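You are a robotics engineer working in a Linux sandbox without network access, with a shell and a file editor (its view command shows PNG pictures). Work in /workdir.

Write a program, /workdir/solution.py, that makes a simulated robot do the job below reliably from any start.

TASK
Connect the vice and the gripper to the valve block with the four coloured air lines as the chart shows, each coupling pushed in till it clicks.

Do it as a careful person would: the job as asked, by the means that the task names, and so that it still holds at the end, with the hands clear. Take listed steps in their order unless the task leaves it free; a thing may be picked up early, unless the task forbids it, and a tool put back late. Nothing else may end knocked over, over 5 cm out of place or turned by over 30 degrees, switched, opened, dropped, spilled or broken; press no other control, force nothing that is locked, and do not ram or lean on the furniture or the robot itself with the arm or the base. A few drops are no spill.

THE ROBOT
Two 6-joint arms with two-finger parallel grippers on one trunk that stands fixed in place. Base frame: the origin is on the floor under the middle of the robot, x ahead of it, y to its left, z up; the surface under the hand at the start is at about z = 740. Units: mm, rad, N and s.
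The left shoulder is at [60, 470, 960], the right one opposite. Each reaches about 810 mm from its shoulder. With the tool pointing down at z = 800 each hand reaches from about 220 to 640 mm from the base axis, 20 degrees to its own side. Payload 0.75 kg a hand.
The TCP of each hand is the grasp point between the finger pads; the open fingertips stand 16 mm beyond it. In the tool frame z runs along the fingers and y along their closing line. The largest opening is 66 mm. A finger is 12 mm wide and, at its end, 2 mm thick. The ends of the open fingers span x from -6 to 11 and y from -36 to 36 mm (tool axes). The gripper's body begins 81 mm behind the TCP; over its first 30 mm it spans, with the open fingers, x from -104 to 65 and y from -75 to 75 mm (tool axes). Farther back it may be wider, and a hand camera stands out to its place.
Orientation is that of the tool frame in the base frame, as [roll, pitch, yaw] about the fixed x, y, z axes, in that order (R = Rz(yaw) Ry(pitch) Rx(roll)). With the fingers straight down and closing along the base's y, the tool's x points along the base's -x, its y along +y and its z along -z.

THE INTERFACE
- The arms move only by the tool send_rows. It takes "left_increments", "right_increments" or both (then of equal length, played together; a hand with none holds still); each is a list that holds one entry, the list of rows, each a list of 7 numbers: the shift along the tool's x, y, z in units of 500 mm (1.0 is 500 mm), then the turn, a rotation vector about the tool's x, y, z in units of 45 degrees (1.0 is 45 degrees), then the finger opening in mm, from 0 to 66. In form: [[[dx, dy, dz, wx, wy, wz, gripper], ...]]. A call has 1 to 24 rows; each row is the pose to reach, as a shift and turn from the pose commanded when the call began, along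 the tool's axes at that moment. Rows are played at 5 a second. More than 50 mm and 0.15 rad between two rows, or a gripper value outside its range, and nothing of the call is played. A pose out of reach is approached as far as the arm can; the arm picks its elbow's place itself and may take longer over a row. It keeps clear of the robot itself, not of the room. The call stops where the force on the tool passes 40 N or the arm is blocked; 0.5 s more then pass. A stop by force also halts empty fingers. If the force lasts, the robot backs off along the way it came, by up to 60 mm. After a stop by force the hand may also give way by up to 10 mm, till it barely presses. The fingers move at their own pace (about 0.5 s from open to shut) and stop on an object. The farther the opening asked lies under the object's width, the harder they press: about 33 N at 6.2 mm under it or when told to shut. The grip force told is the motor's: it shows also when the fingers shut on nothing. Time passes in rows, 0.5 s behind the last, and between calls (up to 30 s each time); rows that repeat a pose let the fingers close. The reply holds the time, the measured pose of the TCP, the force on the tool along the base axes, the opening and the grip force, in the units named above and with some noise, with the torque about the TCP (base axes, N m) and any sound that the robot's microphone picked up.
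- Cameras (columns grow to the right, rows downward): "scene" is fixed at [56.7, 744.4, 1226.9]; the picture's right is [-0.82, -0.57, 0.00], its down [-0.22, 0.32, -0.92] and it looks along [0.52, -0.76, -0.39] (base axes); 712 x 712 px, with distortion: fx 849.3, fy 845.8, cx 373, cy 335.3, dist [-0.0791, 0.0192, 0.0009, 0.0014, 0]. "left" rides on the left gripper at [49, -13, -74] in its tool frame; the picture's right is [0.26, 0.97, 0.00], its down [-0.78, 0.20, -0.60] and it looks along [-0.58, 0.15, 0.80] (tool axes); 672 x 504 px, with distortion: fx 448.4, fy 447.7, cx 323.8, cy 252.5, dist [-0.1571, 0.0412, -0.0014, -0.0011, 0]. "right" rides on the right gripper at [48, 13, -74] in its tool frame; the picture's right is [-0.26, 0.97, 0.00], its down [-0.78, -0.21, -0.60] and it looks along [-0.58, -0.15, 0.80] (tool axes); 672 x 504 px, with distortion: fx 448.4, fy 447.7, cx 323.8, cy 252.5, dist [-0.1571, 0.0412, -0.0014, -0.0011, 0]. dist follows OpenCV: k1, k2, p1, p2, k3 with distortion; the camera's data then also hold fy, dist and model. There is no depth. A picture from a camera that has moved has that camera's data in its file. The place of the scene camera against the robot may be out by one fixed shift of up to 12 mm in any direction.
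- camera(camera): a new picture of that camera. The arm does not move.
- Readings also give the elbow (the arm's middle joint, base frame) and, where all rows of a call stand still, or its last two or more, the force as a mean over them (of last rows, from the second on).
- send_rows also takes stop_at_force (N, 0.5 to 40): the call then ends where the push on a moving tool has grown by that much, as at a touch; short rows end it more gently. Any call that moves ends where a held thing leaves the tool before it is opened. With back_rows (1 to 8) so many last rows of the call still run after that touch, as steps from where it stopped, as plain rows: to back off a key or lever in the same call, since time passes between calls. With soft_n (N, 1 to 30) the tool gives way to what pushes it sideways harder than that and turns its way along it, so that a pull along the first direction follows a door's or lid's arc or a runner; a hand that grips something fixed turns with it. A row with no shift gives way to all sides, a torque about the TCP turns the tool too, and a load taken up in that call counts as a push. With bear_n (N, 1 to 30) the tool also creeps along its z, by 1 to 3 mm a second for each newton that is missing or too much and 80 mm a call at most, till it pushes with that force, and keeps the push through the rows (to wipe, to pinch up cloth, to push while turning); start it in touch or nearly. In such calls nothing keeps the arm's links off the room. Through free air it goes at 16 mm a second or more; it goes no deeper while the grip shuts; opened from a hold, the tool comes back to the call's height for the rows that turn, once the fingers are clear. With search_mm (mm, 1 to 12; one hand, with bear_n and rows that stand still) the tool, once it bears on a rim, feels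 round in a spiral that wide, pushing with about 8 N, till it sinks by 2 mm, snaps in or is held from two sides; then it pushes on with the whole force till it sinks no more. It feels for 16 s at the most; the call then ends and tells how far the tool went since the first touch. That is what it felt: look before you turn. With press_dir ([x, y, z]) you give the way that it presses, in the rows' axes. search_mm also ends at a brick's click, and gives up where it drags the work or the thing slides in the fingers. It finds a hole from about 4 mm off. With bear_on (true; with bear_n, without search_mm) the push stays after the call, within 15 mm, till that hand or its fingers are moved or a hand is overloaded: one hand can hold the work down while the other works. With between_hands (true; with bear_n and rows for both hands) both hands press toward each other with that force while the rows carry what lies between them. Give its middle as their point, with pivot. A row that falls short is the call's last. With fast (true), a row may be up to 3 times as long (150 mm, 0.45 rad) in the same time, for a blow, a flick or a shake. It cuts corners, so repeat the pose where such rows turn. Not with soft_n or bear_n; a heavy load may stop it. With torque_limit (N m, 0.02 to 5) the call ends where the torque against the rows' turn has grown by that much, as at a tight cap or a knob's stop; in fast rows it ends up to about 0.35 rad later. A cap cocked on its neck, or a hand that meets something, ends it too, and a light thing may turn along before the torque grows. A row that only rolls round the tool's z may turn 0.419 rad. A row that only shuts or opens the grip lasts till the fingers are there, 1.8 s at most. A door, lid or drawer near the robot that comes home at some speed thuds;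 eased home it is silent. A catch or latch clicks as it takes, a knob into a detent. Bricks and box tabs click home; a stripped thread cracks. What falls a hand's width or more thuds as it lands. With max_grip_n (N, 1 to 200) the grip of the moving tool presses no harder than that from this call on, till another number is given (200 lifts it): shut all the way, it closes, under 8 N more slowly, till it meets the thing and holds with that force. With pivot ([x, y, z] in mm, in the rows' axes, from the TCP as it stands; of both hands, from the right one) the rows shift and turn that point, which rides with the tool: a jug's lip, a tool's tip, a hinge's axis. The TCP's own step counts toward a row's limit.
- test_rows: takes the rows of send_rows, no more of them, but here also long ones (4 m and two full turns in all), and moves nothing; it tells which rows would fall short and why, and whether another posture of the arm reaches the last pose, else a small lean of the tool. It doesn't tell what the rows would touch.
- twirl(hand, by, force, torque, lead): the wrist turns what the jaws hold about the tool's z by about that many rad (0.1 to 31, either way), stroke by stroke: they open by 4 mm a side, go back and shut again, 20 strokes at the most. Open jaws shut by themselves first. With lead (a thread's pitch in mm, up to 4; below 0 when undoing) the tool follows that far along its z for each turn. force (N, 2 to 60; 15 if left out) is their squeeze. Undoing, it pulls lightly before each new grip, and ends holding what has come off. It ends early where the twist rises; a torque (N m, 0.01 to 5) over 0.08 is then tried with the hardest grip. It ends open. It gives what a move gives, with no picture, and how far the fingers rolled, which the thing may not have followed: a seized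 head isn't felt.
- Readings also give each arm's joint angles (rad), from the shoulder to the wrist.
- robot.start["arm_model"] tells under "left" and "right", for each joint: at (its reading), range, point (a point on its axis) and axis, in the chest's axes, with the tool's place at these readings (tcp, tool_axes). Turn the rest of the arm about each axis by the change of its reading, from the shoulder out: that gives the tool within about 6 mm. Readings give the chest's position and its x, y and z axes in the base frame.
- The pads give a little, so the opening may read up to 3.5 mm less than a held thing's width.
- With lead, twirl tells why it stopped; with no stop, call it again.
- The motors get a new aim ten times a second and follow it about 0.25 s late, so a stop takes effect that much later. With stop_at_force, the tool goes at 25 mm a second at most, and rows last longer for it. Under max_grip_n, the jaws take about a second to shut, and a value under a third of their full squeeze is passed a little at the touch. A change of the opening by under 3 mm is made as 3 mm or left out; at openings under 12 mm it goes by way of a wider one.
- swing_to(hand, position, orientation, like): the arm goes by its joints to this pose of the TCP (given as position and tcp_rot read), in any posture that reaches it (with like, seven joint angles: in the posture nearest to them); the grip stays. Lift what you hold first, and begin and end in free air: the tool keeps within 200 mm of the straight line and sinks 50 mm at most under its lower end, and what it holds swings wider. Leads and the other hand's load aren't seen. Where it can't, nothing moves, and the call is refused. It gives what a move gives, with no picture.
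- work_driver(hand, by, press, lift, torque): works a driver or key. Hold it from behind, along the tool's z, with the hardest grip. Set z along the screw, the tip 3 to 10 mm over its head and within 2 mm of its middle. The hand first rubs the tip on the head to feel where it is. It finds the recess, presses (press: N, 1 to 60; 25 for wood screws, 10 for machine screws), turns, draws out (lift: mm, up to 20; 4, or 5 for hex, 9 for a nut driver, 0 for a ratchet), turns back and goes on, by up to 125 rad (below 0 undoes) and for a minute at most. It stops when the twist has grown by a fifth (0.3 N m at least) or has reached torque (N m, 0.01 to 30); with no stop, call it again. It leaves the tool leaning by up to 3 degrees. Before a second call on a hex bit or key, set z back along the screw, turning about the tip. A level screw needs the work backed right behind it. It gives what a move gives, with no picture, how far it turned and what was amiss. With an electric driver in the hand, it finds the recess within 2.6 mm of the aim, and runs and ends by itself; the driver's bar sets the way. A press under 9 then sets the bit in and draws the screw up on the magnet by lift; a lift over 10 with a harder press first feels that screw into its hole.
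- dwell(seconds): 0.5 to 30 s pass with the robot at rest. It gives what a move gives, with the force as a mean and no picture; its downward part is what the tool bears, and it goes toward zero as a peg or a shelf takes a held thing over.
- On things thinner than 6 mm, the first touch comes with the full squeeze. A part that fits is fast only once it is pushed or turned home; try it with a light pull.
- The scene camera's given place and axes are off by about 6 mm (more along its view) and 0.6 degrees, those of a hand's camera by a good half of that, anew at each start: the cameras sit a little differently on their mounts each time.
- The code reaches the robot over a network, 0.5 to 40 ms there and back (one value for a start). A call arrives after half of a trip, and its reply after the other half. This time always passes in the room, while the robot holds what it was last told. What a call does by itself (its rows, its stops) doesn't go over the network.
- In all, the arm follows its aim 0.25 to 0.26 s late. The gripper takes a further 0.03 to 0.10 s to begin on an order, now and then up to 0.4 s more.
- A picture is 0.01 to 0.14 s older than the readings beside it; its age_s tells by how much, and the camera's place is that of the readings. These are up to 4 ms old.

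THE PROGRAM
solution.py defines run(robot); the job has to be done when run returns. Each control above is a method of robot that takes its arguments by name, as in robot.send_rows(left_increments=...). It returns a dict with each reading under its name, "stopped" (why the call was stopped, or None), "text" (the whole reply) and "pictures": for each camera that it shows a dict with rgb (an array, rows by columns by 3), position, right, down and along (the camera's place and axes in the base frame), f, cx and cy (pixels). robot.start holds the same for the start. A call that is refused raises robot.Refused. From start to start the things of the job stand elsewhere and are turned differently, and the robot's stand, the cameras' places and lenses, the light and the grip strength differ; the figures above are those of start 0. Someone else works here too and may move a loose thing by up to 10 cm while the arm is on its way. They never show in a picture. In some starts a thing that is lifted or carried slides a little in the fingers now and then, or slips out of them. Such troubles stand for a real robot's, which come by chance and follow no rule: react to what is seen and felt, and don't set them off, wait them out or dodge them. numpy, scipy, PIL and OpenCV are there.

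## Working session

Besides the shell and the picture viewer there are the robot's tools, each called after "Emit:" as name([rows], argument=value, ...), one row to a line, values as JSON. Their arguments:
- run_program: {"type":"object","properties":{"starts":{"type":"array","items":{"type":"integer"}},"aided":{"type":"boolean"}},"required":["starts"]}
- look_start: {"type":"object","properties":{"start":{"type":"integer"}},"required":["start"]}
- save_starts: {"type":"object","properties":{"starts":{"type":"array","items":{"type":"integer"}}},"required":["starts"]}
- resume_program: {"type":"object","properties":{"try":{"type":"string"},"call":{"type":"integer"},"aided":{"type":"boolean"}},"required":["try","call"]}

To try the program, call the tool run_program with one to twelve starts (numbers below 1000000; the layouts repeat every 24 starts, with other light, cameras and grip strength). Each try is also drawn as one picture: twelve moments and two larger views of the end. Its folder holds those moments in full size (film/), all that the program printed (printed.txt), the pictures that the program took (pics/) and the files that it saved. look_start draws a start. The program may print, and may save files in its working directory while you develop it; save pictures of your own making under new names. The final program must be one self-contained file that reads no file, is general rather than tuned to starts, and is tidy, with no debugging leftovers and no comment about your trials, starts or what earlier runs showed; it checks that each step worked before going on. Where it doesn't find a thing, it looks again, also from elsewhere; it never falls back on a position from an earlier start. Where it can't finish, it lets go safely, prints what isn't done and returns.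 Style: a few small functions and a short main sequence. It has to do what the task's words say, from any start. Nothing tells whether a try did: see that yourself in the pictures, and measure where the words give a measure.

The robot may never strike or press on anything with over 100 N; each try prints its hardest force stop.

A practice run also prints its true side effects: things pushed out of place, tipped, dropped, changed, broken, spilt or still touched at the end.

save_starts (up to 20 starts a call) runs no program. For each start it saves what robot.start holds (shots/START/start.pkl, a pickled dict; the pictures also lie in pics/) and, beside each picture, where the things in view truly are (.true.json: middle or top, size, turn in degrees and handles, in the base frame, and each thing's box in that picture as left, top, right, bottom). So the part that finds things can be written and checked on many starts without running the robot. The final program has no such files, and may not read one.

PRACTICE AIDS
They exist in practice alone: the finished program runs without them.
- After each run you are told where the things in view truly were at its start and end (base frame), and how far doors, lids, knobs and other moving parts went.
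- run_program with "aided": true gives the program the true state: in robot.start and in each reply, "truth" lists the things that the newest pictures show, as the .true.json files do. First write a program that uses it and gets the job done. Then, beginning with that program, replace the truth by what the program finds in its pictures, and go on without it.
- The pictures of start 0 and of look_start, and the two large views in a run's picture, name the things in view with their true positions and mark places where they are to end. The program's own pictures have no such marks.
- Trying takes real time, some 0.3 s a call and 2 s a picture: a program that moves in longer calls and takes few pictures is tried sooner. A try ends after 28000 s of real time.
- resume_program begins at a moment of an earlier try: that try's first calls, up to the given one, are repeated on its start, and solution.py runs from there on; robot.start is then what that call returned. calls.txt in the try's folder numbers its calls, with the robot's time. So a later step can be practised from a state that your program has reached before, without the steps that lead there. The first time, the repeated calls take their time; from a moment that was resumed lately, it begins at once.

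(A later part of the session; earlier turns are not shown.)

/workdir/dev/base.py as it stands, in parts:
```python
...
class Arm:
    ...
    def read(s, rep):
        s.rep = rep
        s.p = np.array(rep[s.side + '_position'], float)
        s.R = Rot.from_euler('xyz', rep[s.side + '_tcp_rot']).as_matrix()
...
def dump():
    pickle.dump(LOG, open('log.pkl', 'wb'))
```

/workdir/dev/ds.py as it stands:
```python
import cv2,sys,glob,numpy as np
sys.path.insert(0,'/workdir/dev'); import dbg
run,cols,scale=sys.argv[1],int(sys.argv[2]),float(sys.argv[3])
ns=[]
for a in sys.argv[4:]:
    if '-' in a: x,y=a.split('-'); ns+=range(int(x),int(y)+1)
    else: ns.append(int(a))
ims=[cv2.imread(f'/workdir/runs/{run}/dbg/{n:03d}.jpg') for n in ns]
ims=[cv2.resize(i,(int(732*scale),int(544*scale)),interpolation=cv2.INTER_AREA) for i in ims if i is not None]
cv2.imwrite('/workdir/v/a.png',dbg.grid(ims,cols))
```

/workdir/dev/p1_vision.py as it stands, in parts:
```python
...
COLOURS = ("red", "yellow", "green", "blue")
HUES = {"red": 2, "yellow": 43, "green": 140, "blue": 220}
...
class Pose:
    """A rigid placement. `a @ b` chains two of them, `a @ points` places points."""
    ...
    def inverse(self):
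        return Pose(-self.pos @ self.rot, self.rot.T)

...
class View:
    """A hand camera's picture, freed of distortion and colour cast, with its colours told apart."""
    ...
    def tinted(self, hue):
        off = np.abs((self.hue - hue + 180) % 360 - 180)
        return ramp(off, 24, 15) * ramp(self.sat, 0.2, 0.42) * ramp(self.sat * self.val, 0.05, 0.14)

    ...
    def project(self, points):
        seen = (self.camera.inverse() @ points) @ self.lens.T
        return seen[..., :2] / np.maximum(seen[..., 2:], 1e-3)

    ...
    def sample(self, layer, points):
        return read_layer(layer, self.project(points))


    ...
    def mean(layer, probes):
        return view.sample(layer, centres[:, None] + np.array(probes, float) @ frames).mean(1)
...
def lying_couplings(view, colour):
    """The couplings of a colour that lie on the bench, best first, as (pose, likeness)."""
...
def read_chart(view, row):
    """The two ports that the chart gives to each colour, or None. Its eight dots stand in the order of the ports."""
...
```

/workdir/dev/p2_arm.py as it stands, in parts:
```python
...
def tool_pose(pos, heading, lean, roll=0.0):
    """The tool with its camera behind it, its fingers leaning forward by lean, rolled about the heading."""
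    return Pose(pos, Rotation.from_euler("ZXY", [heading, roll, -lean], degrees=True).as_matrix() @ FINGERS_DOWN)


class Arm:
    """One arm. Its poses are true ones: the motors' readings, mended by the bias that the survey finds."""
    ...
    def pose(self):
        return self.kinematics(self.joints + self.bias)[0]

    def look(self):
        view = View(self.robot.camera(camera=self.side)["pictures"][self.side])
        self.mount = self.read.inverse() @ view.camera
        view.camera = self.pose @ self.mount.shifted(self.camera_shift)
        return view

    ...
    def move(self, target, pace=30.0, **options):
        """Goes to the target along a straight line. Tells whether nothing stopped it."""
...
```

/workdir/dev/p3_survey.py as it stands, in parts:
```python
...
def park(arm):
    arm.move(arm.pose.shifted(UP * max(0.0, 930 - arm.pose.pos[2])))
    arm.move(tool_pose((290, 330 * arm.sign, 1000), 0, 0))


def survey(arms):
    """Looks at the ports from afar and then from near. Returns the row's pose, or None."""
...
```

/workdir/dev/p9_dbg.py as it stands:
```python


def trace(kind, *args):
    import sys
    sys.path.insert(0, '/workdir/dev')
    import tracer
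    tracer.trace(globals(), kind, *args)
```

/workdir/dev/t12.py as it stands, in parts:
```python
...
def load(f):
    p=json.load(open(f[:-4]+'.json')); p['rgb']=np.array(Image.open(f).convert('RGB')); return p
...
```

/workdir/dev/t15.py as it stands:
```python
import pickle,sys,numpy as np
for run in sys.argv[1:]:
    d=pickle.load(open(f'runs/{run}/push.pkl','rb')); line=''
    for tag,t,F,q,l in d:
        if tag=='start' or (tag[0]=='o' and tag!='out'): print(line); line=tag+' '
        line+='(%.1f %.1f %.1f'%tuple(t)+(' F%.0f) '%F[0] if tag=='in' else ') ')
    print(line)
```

Emit:
run_program(starts=[0,1], aided=true)

```text
start 0: the program ran to its end; ended at 256 s after 200 calls; force stops 0; side effects: al blue line a is still touched; picture: runs/012_start0/film.png
truly, at the start (base frame, mm): blue air line middle [469.0, 235.0, 744.0]; blue coupling middle [417.0, 100.0, 747.0], turned 53.0 degrees; blue coupling middle [465.0, 90.0, 747.0], turned 92.0 degrees; yellow air line middle [363.0, -189.0, 744.0]; yellow coupling middle [312.0, -61.0, 747.0], turned 19.0 degrees; yellow coupling middle [356.0, -39.0, 747.0], turned 98.0 degrees; red air line middle [424.0, -206.0, 746.0]; red coupling middle [467.0, -72.0, 747.0], turned 161.0 degrees; red coupling middle [489.0, -79.0, 747.0], turned 154.0 degrees; green air line middle [409.0, 307.0, 744.0]; green coupling middle [325.0, 190.0, 747.0], turned 82.0 degrees; green coupling middle [368.0, 169.0, 747.0], turned 51.0 degrees
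truly, at the end (base frame, mm): blue air line middle [381.0, 205.0, 756.0]; blue coupling middle [513.0, 177.0, 781.0], turned -58.0 degrees; blue coupling middle [474.0, 102.0, 747.0], turned -67.0 degrees; yellow air line middle [363.0, -189.0, 744.0]; yellow coupling middle [312.0, -61.0, 747.0], turned 19.0 degrees; yellow coupling middle [356.0, -39.0, 747.0], turned 98.0 degrees; red air line middle [424.0, -206.0, 746.0]; red coupling middle [467.0, -72.0, 747.0], turned 161.0 degrees; red coupling middle [489.0, -79.0, 747.0], turned 154.0 degrees; green air line middle [409.0, 307.0, 744.0]; green coupling middle [325.0, 190.0, 747.0], turned 102.0 degrees; green coupling middle [368.0, 169.0, 747.0], turned 47.0 degrees; air line chart middle [824.0, 77.0, 873.0], turned -96.0 degrees

start 1: the program ran to its end; ended at 261 s after 200 calls; force stops 0; side effects: al blue line a is still touched; picture: runs/012_start1/film.png
truly, at the start (base frame, mm): blue air line middle [466.0, 274.0, 744.0]; blue coupling middle [399.0, 146.0, 747.0], turned 46.0 degrees; blue coupling middle [445.0, 131.0, 747.0], turned 85.0 degrees; yellow air line middle [291.0, -245.0, 744.0]; yellow coupling middle [306.0, -101.0, 747.0], turned -10.0 degrees; yellow coupling middle [352.0, -114.0, 747.0], turned 11.0 degrees; red air line middle [499.0, -247.0, 744.0]; red coupling middle [449.0, -113.0, 747.0], turned 107.0 degrees; red coupling middle [496.0, -104.0, 747.0], turned 104.0 degrees; green air line middle [271.0, 114.0, 742.0]; green coupling middle [326.0, -19.0, 747.0], turned -136.0 degrees; green coupling middle [367.0, 7.0, 747.0], turned -155.0 degrees
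truly, at the end (base frame, mm): blue air line middle [376.0, 188.0, 752.0]; blue coupling middle [513.0, 176.0, 779.0], turned 72.0 degrees; blue coupling middle [501.0, 125.0, 747.0], turned 70.0 degrees; yellow air line middle [291.0, -245.0, 744.0]; yellow coupling middle [306.0, -101.0, 747.0], turned -10.0 degrees; yellow coupling middle [352.0, -114.0, 747.0], turned 11.0 degrees; red air line middle [499.0, -247.0, 744.0]; red coupling middle [449.0, -113.0, 747.0], turned 107.0 degrees; red coupling middle [496.0, -104.0, 747.0], turned 104.0 degrees; green air line middle [271.0, 114.0, 742.0]; green coupling middle [326.0, -19.0, 747.0], turned -136.0 degrees; green coupling middle [367.0, 7.0, 747.0], turned -155.0 degrees; air line chart middle [820.0, 44.0, 873.0], turned -82.0 degrees
```

```bash
cd /workdir && python3 dev/t15.py 012_start0 012_start1; grep -hE "pic .* (plug|end)" runs/012_start*/log.txt | cut -c1-170
```

```text
(-12.4 -1.1 -0.7) (-12.3 -1.1 -0.7) (-12.1 -1.2 -0.6) (-12.2 -1.2 -0.5) (-12.1 -1.3 -0.5) 
start (-38.6 0.6 -0.4) (-34.3 0.1 -0.1) (-32.0 0.3 -1.1) (-27.8 0.0 -1.1) (-25.3 0.7 -1.2) (-22.8 0.5 -0.9) (-20.2 0.8 -1.3) (-16.9 0.2 -0.8) (-13.7 0.9 -1.2) 
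start (-37.7 -1.3 0.6) (-33.3 -0.4 1.3) (-31.2 -0.6 1.4) (-28.1 -0.5 1.0) (-24.6 -0.1 0.3) (-21.2 -0.6 1.5) (-18.6 -0.3 0.5) (-15.6 0.0 -0.1) (-13.1 0.1 -0.1) 
start (-37.8 0.7 1.2) (-35.5 -0.2 1.3) (-32.2 0.7 0.4) (-29.4 0.0 -0.1) (-25.8 -0.0 -0.0) (-23.3 0.5 0.0) (-20.5 -0.1 -0.3) (-17.8 -0.5 -0.8) (-14.2 -0.9 0.2) 
start (-37.5 -0.1 1.3) (-34.5 -0.4 0.6) (-31.6 -0.0 0.4) (-28.1 -1.4 0.2) (-25.7 -1.2 0.2) (-22.3 -0.9 0.1) (-19.3 -0.7 0.2) (-16.1 -0.3 0.3) (-14.0 -0.4 0.3) 
o0,0 (-0.8 -0.6 0.3) (-0.0 -0.5 -0.5 F-8) (1.9 1.4 -0.2 F-8) (2.7 0.6 -0.4 F-11) (4.3 0.1 -0.8 F-12) (-6.4 0.8 -2.4) 
o2,0 (-0.7 2.1 -0.5) (0.9 2.4 -0.4 F-8) (1.6 2.4 -0.5 F-10) (3.0 0.3 -1.0 F-11) (4.5 0.3 -1.2 F-13) (-6.4 1.0 -2.2) 
o-2,0 (-0.7 -1.9 -0.0) (0.5 -2.8 0.5 F-9) (3.1 -0.3 -0.6 F-8) (4.2 -0.1 -0.7 F-5) (5.0 0.1 -0.8 F-14) (-5.1 1.4 -2.2) 
o0,2 (-0.6 0.0 2.0) (1.0 0.8 2.2 F-8) (1.6 1.7 2.2 F-11) (1.5 1.0 1.4 F-13) (1.6 0.8 1.3 F-17) (-9.4 2.0 -0.2) 
o0,-2 (-0.1 -0.0 -1.2) (1.2 -0.1 -1.5 F-8) (3.3 -0.0 -1.1 F-9) (4.4 0.0 -1.0 F-13) (5.2 0.1 -0.9 F-13) (-6.6 1.0 -3.2) 
o1,1 (-0.2 0.7 0.0) (1.1 1.7 -0.6 F-8) (2.8 0.6 -0.1 F-8) (3.6 0.2 -0.9 F-12) (4.8 0.1 -1.0 F-14) (-6.9 0.6 -2.2) 
o-1,-1 (-1.9 -1.3 -1.1) (-0.8 -0.4 -1.2 F-7) (3.1 0.4 -0.8 F-8) (3.2 0.2 -0.8 F-8) (4.4 0.2 -0.7 F-11) (-7.3 0.4 -2.9) 
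o3,0 (-1.5 3.0 -0.1) (0.1 2.3 0.3 F-8) (1.7 2.6 0.7 F-11) (1.8 2.4 0.5 F-14) (2.3 1.4 -0.4 F-12) (-8.6 0.7 -1.2) 
o0,3 (-0.8 -0.1 2.9) (-0.1 0.4 2.8 F-8) (1.6 -0.0 2.3 F-9) (1.6 -0.2 2.0 F-15) (1.5 -0.7 1.0 F-18) (-9.4 -0.3 -1.4) 
o0,-3 (-0.6 1.8 -2.2) (0.8 1.3 -2.0 F-6) (2.6 1.3 -2.0 F-10) (3.7 0.2 -1.1 F-6) (5.2 0.1 -1.3 F-14) (-4.7 0.7 -3.6) 
(-12.1 -0.1 -0.2) (-12.0 -0.2 -0.2) (-12.0 -0.4 -0.4) (-11.9 -0.4 -0.4) (-11.8 -0.5 -0.4) 
start (-37.8 0.7 1.5) (-34.4 -0.7 1.7) (-31.8 -1.2 2.3) (-28.8 -0.6 2.0) (-25.6 -0.7 2.5) (-23.5 -0.7 1.8) (-19.6 0.1 1.9) (-17.3 -1.5 1.9) (-14.2 -1.3 2.5) 
start (-37.1 -1.2 2.7) (-34.2 -0.8 1.5) (-31.5 -1.1 2.1) (-28.7 -1.6 1.0) (-26.2 -1.1 0.1) (-23.0 -0.2 0.6) (-20.6 -0.4 0.4) (-18.0 -0.8 2.2) (-14.1 -0.7 1.3) 
start (-36.8 -0.3 0.5) (-34.2 -0.5 0.0) (-30.1 -1.1 -0.4) (-27.3 -1.1 -1.2) (-24.3 -1.2 -0.9) (-21.6 -1.2 -1.4) (-18.3 -1.6 -1.0) (-14.5 -0.7 -0.4) (-11.9 -1.8 -1.4) 
start (-37.4 1.0 0.2) (-34.1 0.2 1.2) (-29.5 -0.6 0.7) (-27.4 -0.8 0.9) (-24.9 -1.0 0.7) (-22.4 -0.1 0.3) (-19.5 -0.6 1.2) (-15.7 -1.0 1.6) (-12.6 -0.4 1.5) 
o0,0 (-1.4 1.4 -0.9) (1.2 1.6 -1.1 F-8) (3.2 1.4 -0.7 F-8) (3.7 1.2 -1.0 F-11) (5.4 0.4 -1.2 F-12) (-4.9 1.2 -3.4) 
o2,0 (-0.0 1.5 0.3) (1.8 0.3 -0.1 F-8) (4.1 1.1 -0.5 F-10) (5.0 0.4 -1.0 F-1) (6.2 0.4 -1.2 F-13) (-5.3 1.3 -6.0) 
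o-2,0 (-1.5 -1.5 0.3) (1.1 -3.3 -0.4 F-9) (2.7 -2.1 -1.0 F-6) (2.7 -2.5 -1.5 F-9) (2.6 -2.6 -2.0 F-18) (-7.1 -2.4 -5.3) 
o0,2 (-1.0 -1.1 2.3) (0.8 -0.9 2.0 F-8) (2.4 -0.7 1.2 F-8) (2.4 -0.8 0.9 F-14) (2.4 -0.9 0.7 F-17) (-7.1 1.1 -2.3) 
o0,-2 (-1.0 -0.5 -3.1) (0.1 -1.1 -3.4 F-7) (2.9 0.7 -2.8 F-8) (5.0 0.2 -1.7 F-10) (5.9 0.3 -1.5 F-8) (-4.7 2.4 -3.3) 
o1,1 (-1.4 0.5 1.2) (1.4 1.3 1.4 F-7) (2.6 1.8 1.4 F-8) (2.8 1.8 1.4 F-9) (2.6 1.6 0.5 F-16) (-7.8 4.4 -1.4) 
o-1,-1 (-0.5 -2.6 -1.2) (0.1 -2.1 -1.6 F-7) (4.2 0.2 -1.5 F-8) (4.6 0.3 -1.6 F-10) (5.8 0.4 -1.6 F-9) (-7.3 2.8 -3.7) 
o3,0 (-0.1 3.4 -0.0) (0.3 3.8 0.2 F-7) (2.7 4.4 1.5 F-6) (2.8 4.2 1.2 F-11) (3.1 4.1 0.4 F-11) (-8.1 5.3 -0.6) 
o0,3 (-1.2 -0.8 2.8) (-0.3 -1.5 0.8 F-8) (2.6 -0.5 0.8 F-10) (2.7 -0.6 0.8 F-9) (2.8 -0.6 0.8 F-15) (-8.9 1.3 -3.3) 
o0,-3 (-1.7 0.3 -3.5) (0.3 -0.9 -3.9 F-8) (3.0 1.1 -3.8 F-8) (4.8 0.3 -2.2 F-9) (6.3 0.4 -2.2 F-14) (-4.4 0.8 -5.4) 
  pic 19 plug [ 2.8  1.6 14.1] hpr[-179.2  -16.   179.8] 0.88 [546.8 178.4 784.7] hpr[-0.  0. -0.] 0.87 tip [-36.2  -0.6  -0.4]
  pic 20 plug [ 2.8  1.6 14.1] hpr[-179.2  -16.   179.8] 0.88 [546.6 178.6 784.4] hpr[-0.  0. -0.] 0.87 tip [-22.9  -0.1  -0. ]
  pic 21 plug [ 2.8  1.6 14.1] hpr[-179.2  -16.   179.8] 0.88 [547.  178.8 784.2] hpr[-0.  0. -0.] 0.91 tip [-12.6  -1.   -0.8]
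  pic 22 end [ 3.1  1.7 14. ] hpr[-179.4  -15.7  179.8] 0.88 tip [-5.   0.9 -3.3] axis [57.3  0.1  0.6]
  pic 19 plug [-1.9 -0.5 13.4] hpr[-179.1  -16.7  179.7] 0.93 [544.  176.7 785.3] hpr[ 0.1  0.  -0. ] 0.97 tip [-34.1   0.2  -0.2]
  pic 20 plug [-1.9 -0.5 13.4] hpr[-179.1  -16.7  179.7] 0.93 [544.  176.9 785.3] hpr[0.1 0.  0. ] 1.0 tip [-22.7  -0.6  -0.6]
  pic 21 plug [-1.9 -0.5 13.4] hpr[-179.1  -16.7  179.7] 0.93 [544.4 177.  785.1] hpr[ 0.1  0.  -0. ] 0.93 tip [-12.5  -0.   -0.3]
  pic 22 end [-1.5 -0.4 13. ] hpr[-179.4  -15.3  179.9] 0.89 tip [-4.9  1.1 -4.5] axis [57.3  0.4  1.2]
```

```bash
cd /workdir && sed -i 's/^PORT_Z = .*/PORT_Z = BENCH_Z + 43.0/; s/^RING_RADIUS, RING_HOLE = .*/RING_RADIUS, RING_HOLE = 10.1, 6.05/' dev/p1_vision.py && cat > dev/x5.py <<'E'


def run(robot):
    import pickle
    arms = L, R = [Arm(robot, 'left'), Arm(robot, 'right')]
    row = survey(arms)
    out = {'row': (row.pos, row.rot)}
    def snap(name, arm):
        v = arm.look(); trace('pic', name, v, [], [], read_chart(v, row) if 'chart' in name else '')
        out[name] = (v.rgb.astype(np.float16), v.lens, v.camera.pos, v.camera.rot, [(a.pose.pos, a.pose.rot) for a in arms])
    for arm in arms:
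        s = arm.sign
        arm.move(tool_pose(row @ (-200, 60 * s, 190), row.heading - 7 * s, 76)); snap('chart' + arm.side, arm)
        for k, (p, h, lean) in enumerate([((300, 230, 1060), -60, 5), ((300, 200, 1080), -30, 5), ((340, 150, 1060), -20, 5)]):
            arm.move(tool_pose(np.array(p) * (1, s, 1), h * s, lean)); snap(f'over{k}' + arm.side, arm)
        park(arm)
    L.opening = 26
    R.move(tool_pose((330, -190, 950), 90, 70))
    for h in (0, -90):
        L.move(tool_pose((330, 60, 850), h, 0)); snap(f'hand{h}', R)
    park(L)
    R.move(tool_pose((300, -200, 930), 120, 45)); snap('platform1', R)
    R.move(tool_pose((350, -100, 950), 170, 15)); snap('platform2', R)
    R.move(tool_pose((row.pos[0] - 110, row.pos[1] - 370, 900), 65, 45)); snap('blocksR', R)
    park(R)
    L.move(tool_pose((row.pos[0] - 110, row.pos[1] + 330, 900), -65, 45)); snap('blocksL', L)
    park(L)
    pickle.dump(out, open('views.pkl', 'wb'))
E
cat dev/p1_vision.py dev/p2_arm.py dev/p3_survey.py dev/x5.py dev/p9_dbg.py > solution.py
```

```text
(no output)
```

Emit:
run_program(starts=[1,14])

```text
start 1: the program ran to its end; ended at 152 s after 79 calls; force stops 0; side effects: none; picture: runs/013_start1/film.png
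truly, at the start (base frame, mm): blue air line middle [466.0, 274.0, 744.0]; blue coupling middle [399.0, 146.0, 747.0], turned 46.0 degrees; blue coupling middle [445.0, 131.0, 747.0], turned 85.0 degrees; yellow air line middle [291.0, -245.0, 744.0]; yellow coupling middle [306.0, -101.0, 747.0], turned -10.0 degrees; yellow coupling middle [352.0, -114.0, 747.0], turned 11.0 degrees; red air line middle [499.0, -247.0, 744.0]; red coupling middle [449.0, -113.0, 747.0], turned 107.0 degrees; red coupling middle [496.0, -104.0, 747.0], turned 104.0 degrees; green air line middle [271.0, 114.0, 742.0]; green coupling middle [326.0, -19.0, 747.0], turned -136.0 degrees; green coupling middle [367.0, 7.0, 747.0], turned -155.0 degrees
truly, at the end (base frame, mm): blue air line middle [466.0, 274.0, 744.0]; blue coupling middle [399.0, 146.0, 747.0], turned 46.0 degrees; blue coupling middle [445.0, 131.0, 747.0], turned 85.0 degrees; yellow air line middle [291.0, -245.0, 744.0]; yellow coupling middle [306.0, -101.0, 747.0], turned -10.0 degrees; yellow coupling middle [352.0, -114.0, 747.0], turned 11.0 degrees; red air line middle [499.0, -247.0, 744.0]; red coupling middle [449.0, -113.0, 747.0], turned 107.0 degrees; red coupling middle [496.0, -104.0, 747.0], turned 104.0 degrees; green air line middle [271.0, 114.0, 742.0]; green coupling middle [326.0, -19.0, 747.0], turned -136.0 degrees; green coupling middle [367.0, 7.0, 747.0], turned -155.0 degrees

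start 14: the program ran to its end; ended at 151 s after 79 calls; force stops 0; side effects: none; picture: runs/013_start14/film.png
truly, at the start (base frame, mm): blue air line middle [343.0, 232.0, 744.0]; blue coupling middle [306.0, 92.0, 747.0], turned 56.0 degrees; blue coupling middle [354.0, 88.0, 747.0], turned 98.0 degrees; yellow air line middle [236.0, -282.0, 744.0]; yellow coupling middle [204.0, -142.0, 747.0], turned 43.0 degrees; yellow coupling middle [252.0, -139.0, 747.0], turned 117.0 degrees; red air line middle [328.0, -236.0, 744.0]; red coupling middle [360.0, -96.0, 747.0], turned 73.0 degrees; red coupling middle [405.0, -114.0, 747.0], turned 71.0 degrees; green air line middle [270.0, 136.0, 744.0]; green coupling middle [215.0, 8.0, 747.0], turned 60.0 degrees; green coupling middle [259.0, -10.0, 747.0], turned 68.0 degrees
truly, at the end (base frame, mm): blue air line middle [343.0, 232.0, 744.0]; blue coupling middle [306.0, 92.0, 747.0], turned 56.0 degrees; blue coupling middle [354.0, 88.0, 747.0], turned 98.0 degrees; yellow air line middle [236.0, -282.0, 744.0]; yellow coupling middle [204.0, -142.0, 747.0], turned 43.0 degrees; yellow coupling middle [252.0, -139.0, 747.0], turned 117.0 degrees; red air line middle [328.0, -236.0, 744.0]; red coupling middle [360.0, -96.0, 747.0], turned 73.0 degrees; red coupling middle [405.0, -114.0, 747.0], turned 71.0 degrees; green air line middle [270.0, 136.0, 744.0]; green coupling middle [215.0, 8.0, 747.0], turned 60.0 degrees; green coupling middle [259.0, -10.0, 747.0], turned 68.0 degrees
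```

```bash
cd /workdir && for s in 1 14; do grep "^cal" runs/013_start$s/log.txt | tail -1; grep chart runs/013_start$s/log.txt; done; n=$(ls runs/013_start1/dbg | wc -l); python3 dev/ds.py 013_start1 4 0.6 $((n-13))-$((n-2))
```

```text
cal [[-0.3, -0.0, -0.0, 0.6, 1.1, -0.9, -1.4, 0.4, 1.8], [-0.0, 0.1, -0.0, 0.3, 1.1, -1.1, 3.8, -0.9, -1.3]] [541.8   0.7 783. ] hpr[0.1 0.  0. ] 9.8
  pic 15 chartleft {'red': [3, 7], 'yellow': [0, 4], 'green': [2, 6], 'blue': [1, 5]}
  pic 19 chartright None
cal [[-1.2, -0.2, 0.1, 3.0, -0.7, 0.7, -2.8, 2.0, 3.5], [-0.4, -0.4, 0.2, 2.1, -1.5, 0.0, -0.8, -1.2, 1.0]] [448.7 -48.2 783. ] hpr[0.2 0.  0. ] 12.38
  pic 15 chartleft None
  pic 19 chartright {'red': [3, 7], 'yellow': [0, 4], 'green': [2, 6], 'blue': [1, 5]}
```

View /workdir/v/a.png

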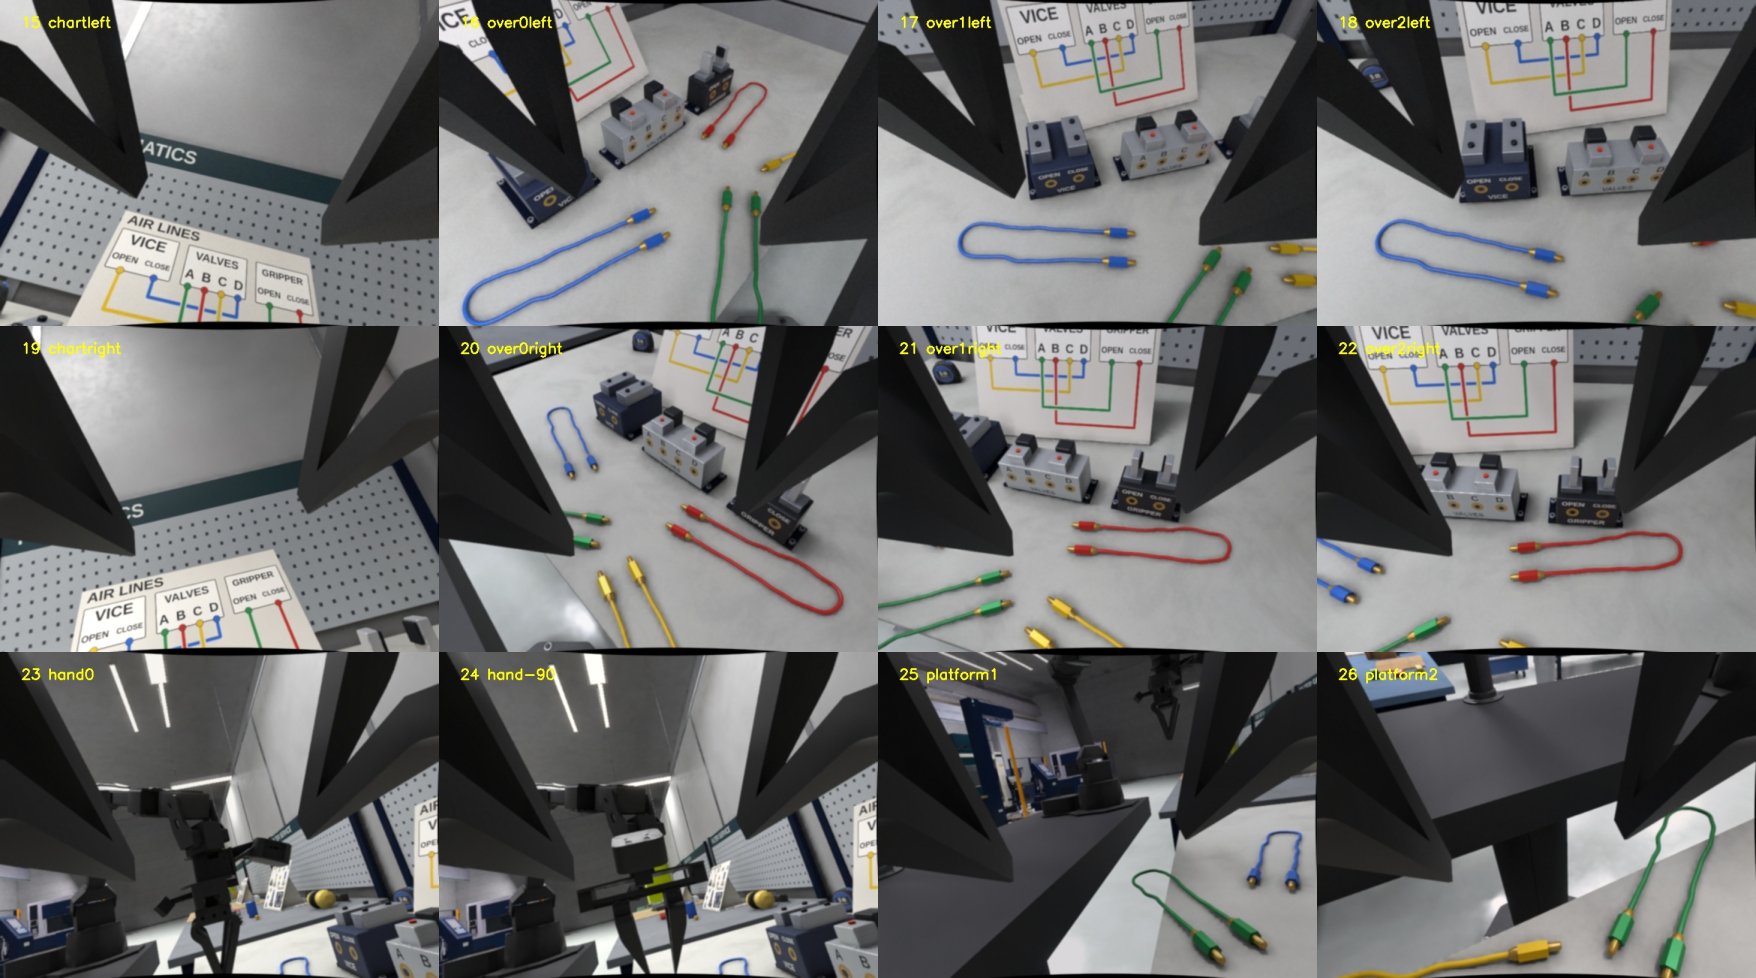

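```bash
cd /workdir && cat > dev/t16.py <<'E'
import pickle,sys,numpy as np
sys.path.insert(0,'dev'); import dbg
exec(open('dev/p1_vision.py').read())
D=pickle.load(open('runs/013_start1/views.pkl','rb')); row=Pose(*D['row'])
def V(name):
    rgb,lens,p,R,poses=D[name]; v=View.__new__(View); v.rgb=rgb.astype(np.float32); v.lens=lens; v.camera=Pose(p,R); return v,[Pose(*x) for x in poses]
ims=[]
for name,ax in (('hand0',0),('hand-90',1)):
    v,(L,R)=V(name); k=2.2
    us=np.arange(-130,130,1/k); zs=np.arange(-230,30,1/k); g=np.zeros((len(zs),len(us),3)); g[...,ax]=us; g[...,2]=zs[:,None]
    uv=v.project(L@g).astype(np.float32); im=cv2.remap((np.clip(v.rgb[...,::-1]*1.5,0,1)**0.6*255).astype(np.uint8),uv[...,0],uv[...,1],cv2.INTER_CUBIC)
    for u in range(-120,121,20):
        for z in range(-220,21,20): cv2.circle(im,(int((u+130)*k),int((z+230)*k)),1 if u and z else 2,(0,255,255),-1)
    ims.append(im)
def box(im,v,pose,b,col=(0,255,255)):
    (x0,x1),(y0,y1),(z0,z1)=b
    C=np.array([[x,y,z] for x in (x0,x1) for y in (y0,y1) for z in (z0,z1)],float)
    for i in range(8):
        for j in (1,2,4):
            if i&j==0:
                P=pose@np.linspace(C[i],C[i|j],40); P=P[(v.camera.inverse()@P)[:,2]>30]
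                if len(P)>1: cv2.polylines(im,[np.round(v.project(P)).astype(np.int32)],False,col,1,cv2.LINE_AA)
B=[((0,120),(150,252),(-43,32)),((0,60),(-81,81),(-43,27)),((0,60),(-245,-157),(-43,27)),((10,110),(155,247),(32,57)),((12,70),(-62,62),(27,57)),((12,45),(-235,-167),(27,87))]
for name in ('blocksL','blocksR','platform1','platform2'):
    v,_=V(name); im=(np.clip(v.rgb[...,::-1]*.8,0,1)**0.7*255).astype(np.uint8).copy()
    for b in B: box(im,v,row,b)
    box(im,v,Pose(),((-100,170),(-560,560),(800,833)),(0,0,255))
    ims.append(cv2.resize(im[::-1,::-1],(770,572)))
cv2.imwrite('v/a.png',np.vstack([np.hstack([ims[0],ims[2],ims[3]]),np.hstack([ims[1],ims[4],ims[5]])]))
E
python3 dev/t16.py
```

```text
(no output)
```

View /workdir/v/a.png

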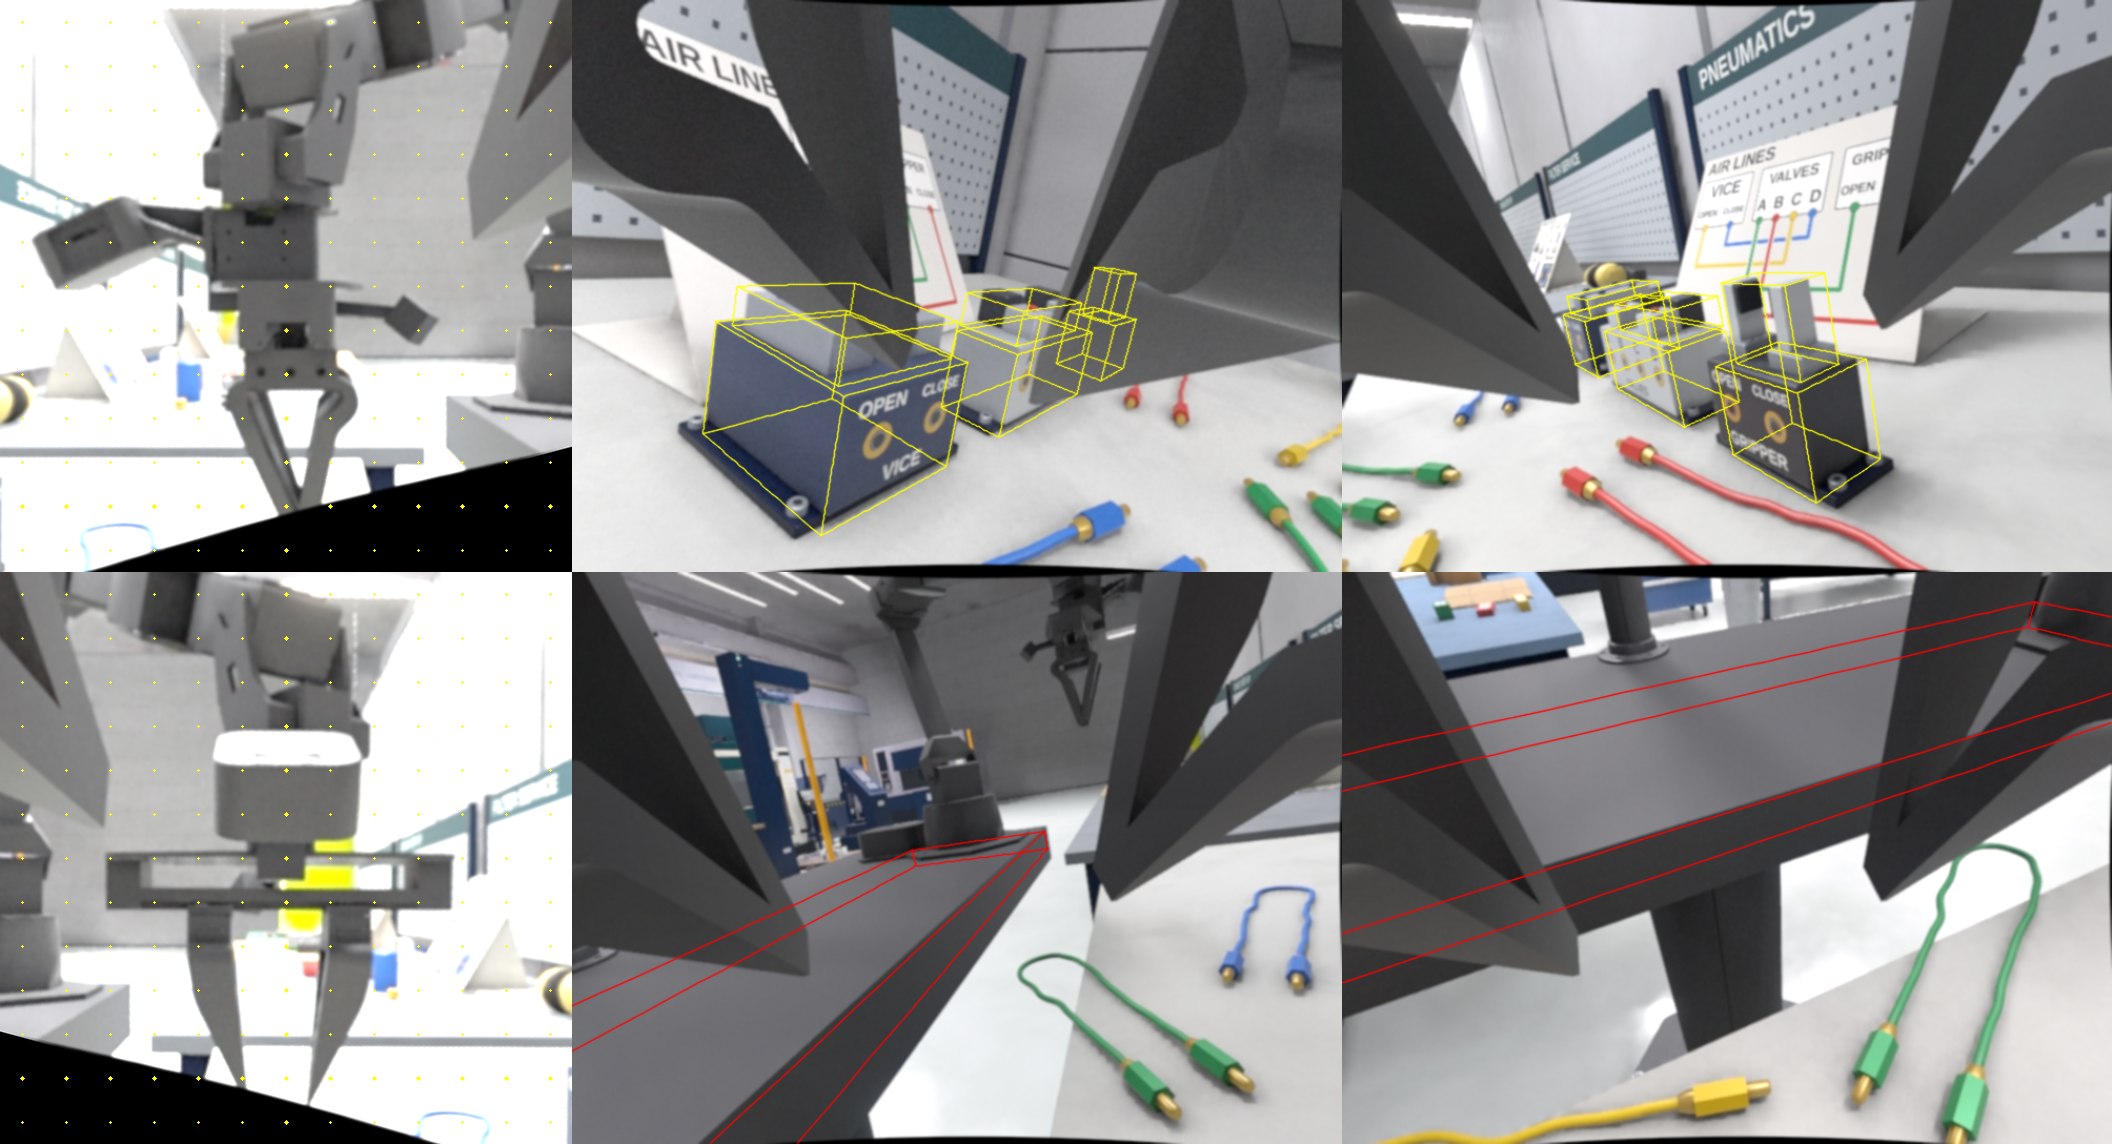

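```bash
cd /workdir && cat > dev/t17.py <<'E'
import pickle,sys,time,json,glob,numpy as np, itertools
sys.path.insert(0,'dev'); import dbg
exec(open('dev/p1_vision.py').read()); exec(open('dev/p2_arm.py').read())
np.set_printoptions(suppress=True,linewidth=200,precision=1)
def V(D,name):
    rgb,lens,p,R,poses=D[name]; v=View.__new__(View); v.rgb=rgb.astype(np.float32); v.lens=lens; v.camera=Pose(p,R)
    v.hue, v.sat, v.val = cv2.split(cv2.cvtColor(v.rgb, cv2.COLOR_RGB2HSV)); v.paint = {c: v.tinted(h) for c, h in HUES.items()}; v.gold=v.paint['yellow']
    return v,[Pose(*x) for x in poses]
D=pickle.load(open('runs/013_start1/views.pkl','rb'))
free={};mount={}
for i,side in enumerate(('left','right')):
    vs=[V(D,n+side) for n in ('chart','over0','over1','over2')]
    free[side]=ndimage.binary_erosion(np.max([v.val for v,_ in vs],0)>0.42,iterations=14).astype(np.float32); mount[side]=vs[0][1][i].inverse()@vs[0][0].camera
    v0=vs[0][0]
g=np.stack(np.meshgrid(np.arange(-320,-10,10),np.arange(-300,301,10),[747.]),-1).reshape(-1,3)
res=[]
for bx,ay,z,h,lean in itertools.product((-260,-220,-180,-140),(200,250,300),(1040,1080),(-20,-40,-60,-75,-90),(-10,0,10)):
    cov=[]
    for side,s in (('left',1),('right',-1)):
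        v0.camera=tool_pose((bx,ay*s,z),h*s,lean)@mount[side]
        cov.append((v0.sample(free[side],g)>.5)&(np.linalg.norm(g-v0.camera.pos,axis=1)<590))
    res.append((np.mean(cov[0]|cov[1]),np.mean(cov[0]&cov[1]),np.mean(cov[0][g[:,1]>0]),bx,ay,z,h,lean))
for r in sorted(res,key=lambda r:-r[0]-.15*r[1])[:8]: print(np.round(r,2).tolist())
for s in (1,14):
    D=pickle.load(open(f'runs/013_start{s}/views.pkl','rb')); row=Pose(*D['row'])
    T=[t for t in json.load(open(glob.glob(f'shots/{s}/pics/*scene*.true.json')[0]))['things'] if 'coupling' in t['name']]
    for n in ('over0left','over1left','over0right','over1right'):
        v,_=V(D,n); t0=time.time(); line=''
        for c in COLOURS:
            for p,l in lying_couplings(v,c):
                if (row.inverse()@p.pos)[0]>-8: continue
                e=min(np.linalg.norm(p.pos-t['centre']) for t in T if c in t['name']); line+=f' {c[0]}({l:.2f} e{e:.0f} h{p.heading:.0f})'
        print(s,n,round(time.time()-t0,1),line, read_chart(v,row) is not None)
E
python3 dev/t17.py
```

```text
[0.94, 0.46, 0.9, -220.0, 250.0, 1040.0, -90.0, -10.0]
[0.94, 0.44, 0.87, -180.0, 250.0, 1040.0, -90.0, -10.0]
[0.92, 0.57, 0.84, -260.0, 200.0, 1040.0, -75.0, -10.0]
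[0.94, 0.37, 0.92, -220.0, 250.0, 1080.0, -90.0, -10.0]
[0.93, 0.35, 0.89, -180.0, 250.0, 1080.0, -90.0, -10.0]
[0.92, 0.41, 0.85, -260.0, 250.0, 1040.0, -90.0, -10.0]
[0.9, 0.52, 0.77, -260.0, 200.0, 1040.0, -90.0, -10.0]
[0.9, 0.49, 0.85, -260.0, 200.0, 1080.0, -75.0, -10.0]
1 over0left 0.1  g(0.97 e3 h-58) g(0.97 e4 h-58) b(1.00 e6 h-108) b(1.00 e7 h-108) False
1 over1left 0.2  y(1.00 e4 h72) y(0.87 e9 h-102) y(0.70 e6 h78) y(0.62 e13 h82) g(1.00 e3 h-60) g(1.00 e5 h-58) b(1.00 e6 h-108) b(0.99 e5 h-108) True
1 over0right 0.2  r(1.00 e6 h100) r(1.00 e5 h100) y(1.00 e4 h70) y(1.00 e4 h72) y(0.84 e14 h-110) y(0.74 e21 h-100) g(1.00 e7 h-56) g(0.67 e7 h-60) False
1 over1right 0.2  r(1.00 e6 h100) r(1.00 e6 h100) y(1.00 e3 h70) y(0.83 e3 h78) y(0.83 e14 h-100) y(0.77 e12 h80) g(1.00 e7 h-60) g(1.00 e7 h-60) False
14 over0left 0.2  g(1.00 e3 h-110) b(1.00 e2 h-92) b(1.00 e2 h-92) False
14 over1left 0.2  b(1.00 e3 h-92) b(1.00 e3 h-92) True
14 over0right 0.1  r(1.00 e6 h70) r(1.00 e5 h70) g(0.62 e7 h70) False
14 over1right 0.1  r(1.00 e4 h70) r(1.00 e6 h70) b(0.86 e9 h-90) b(0.63 e9 h90) False
```

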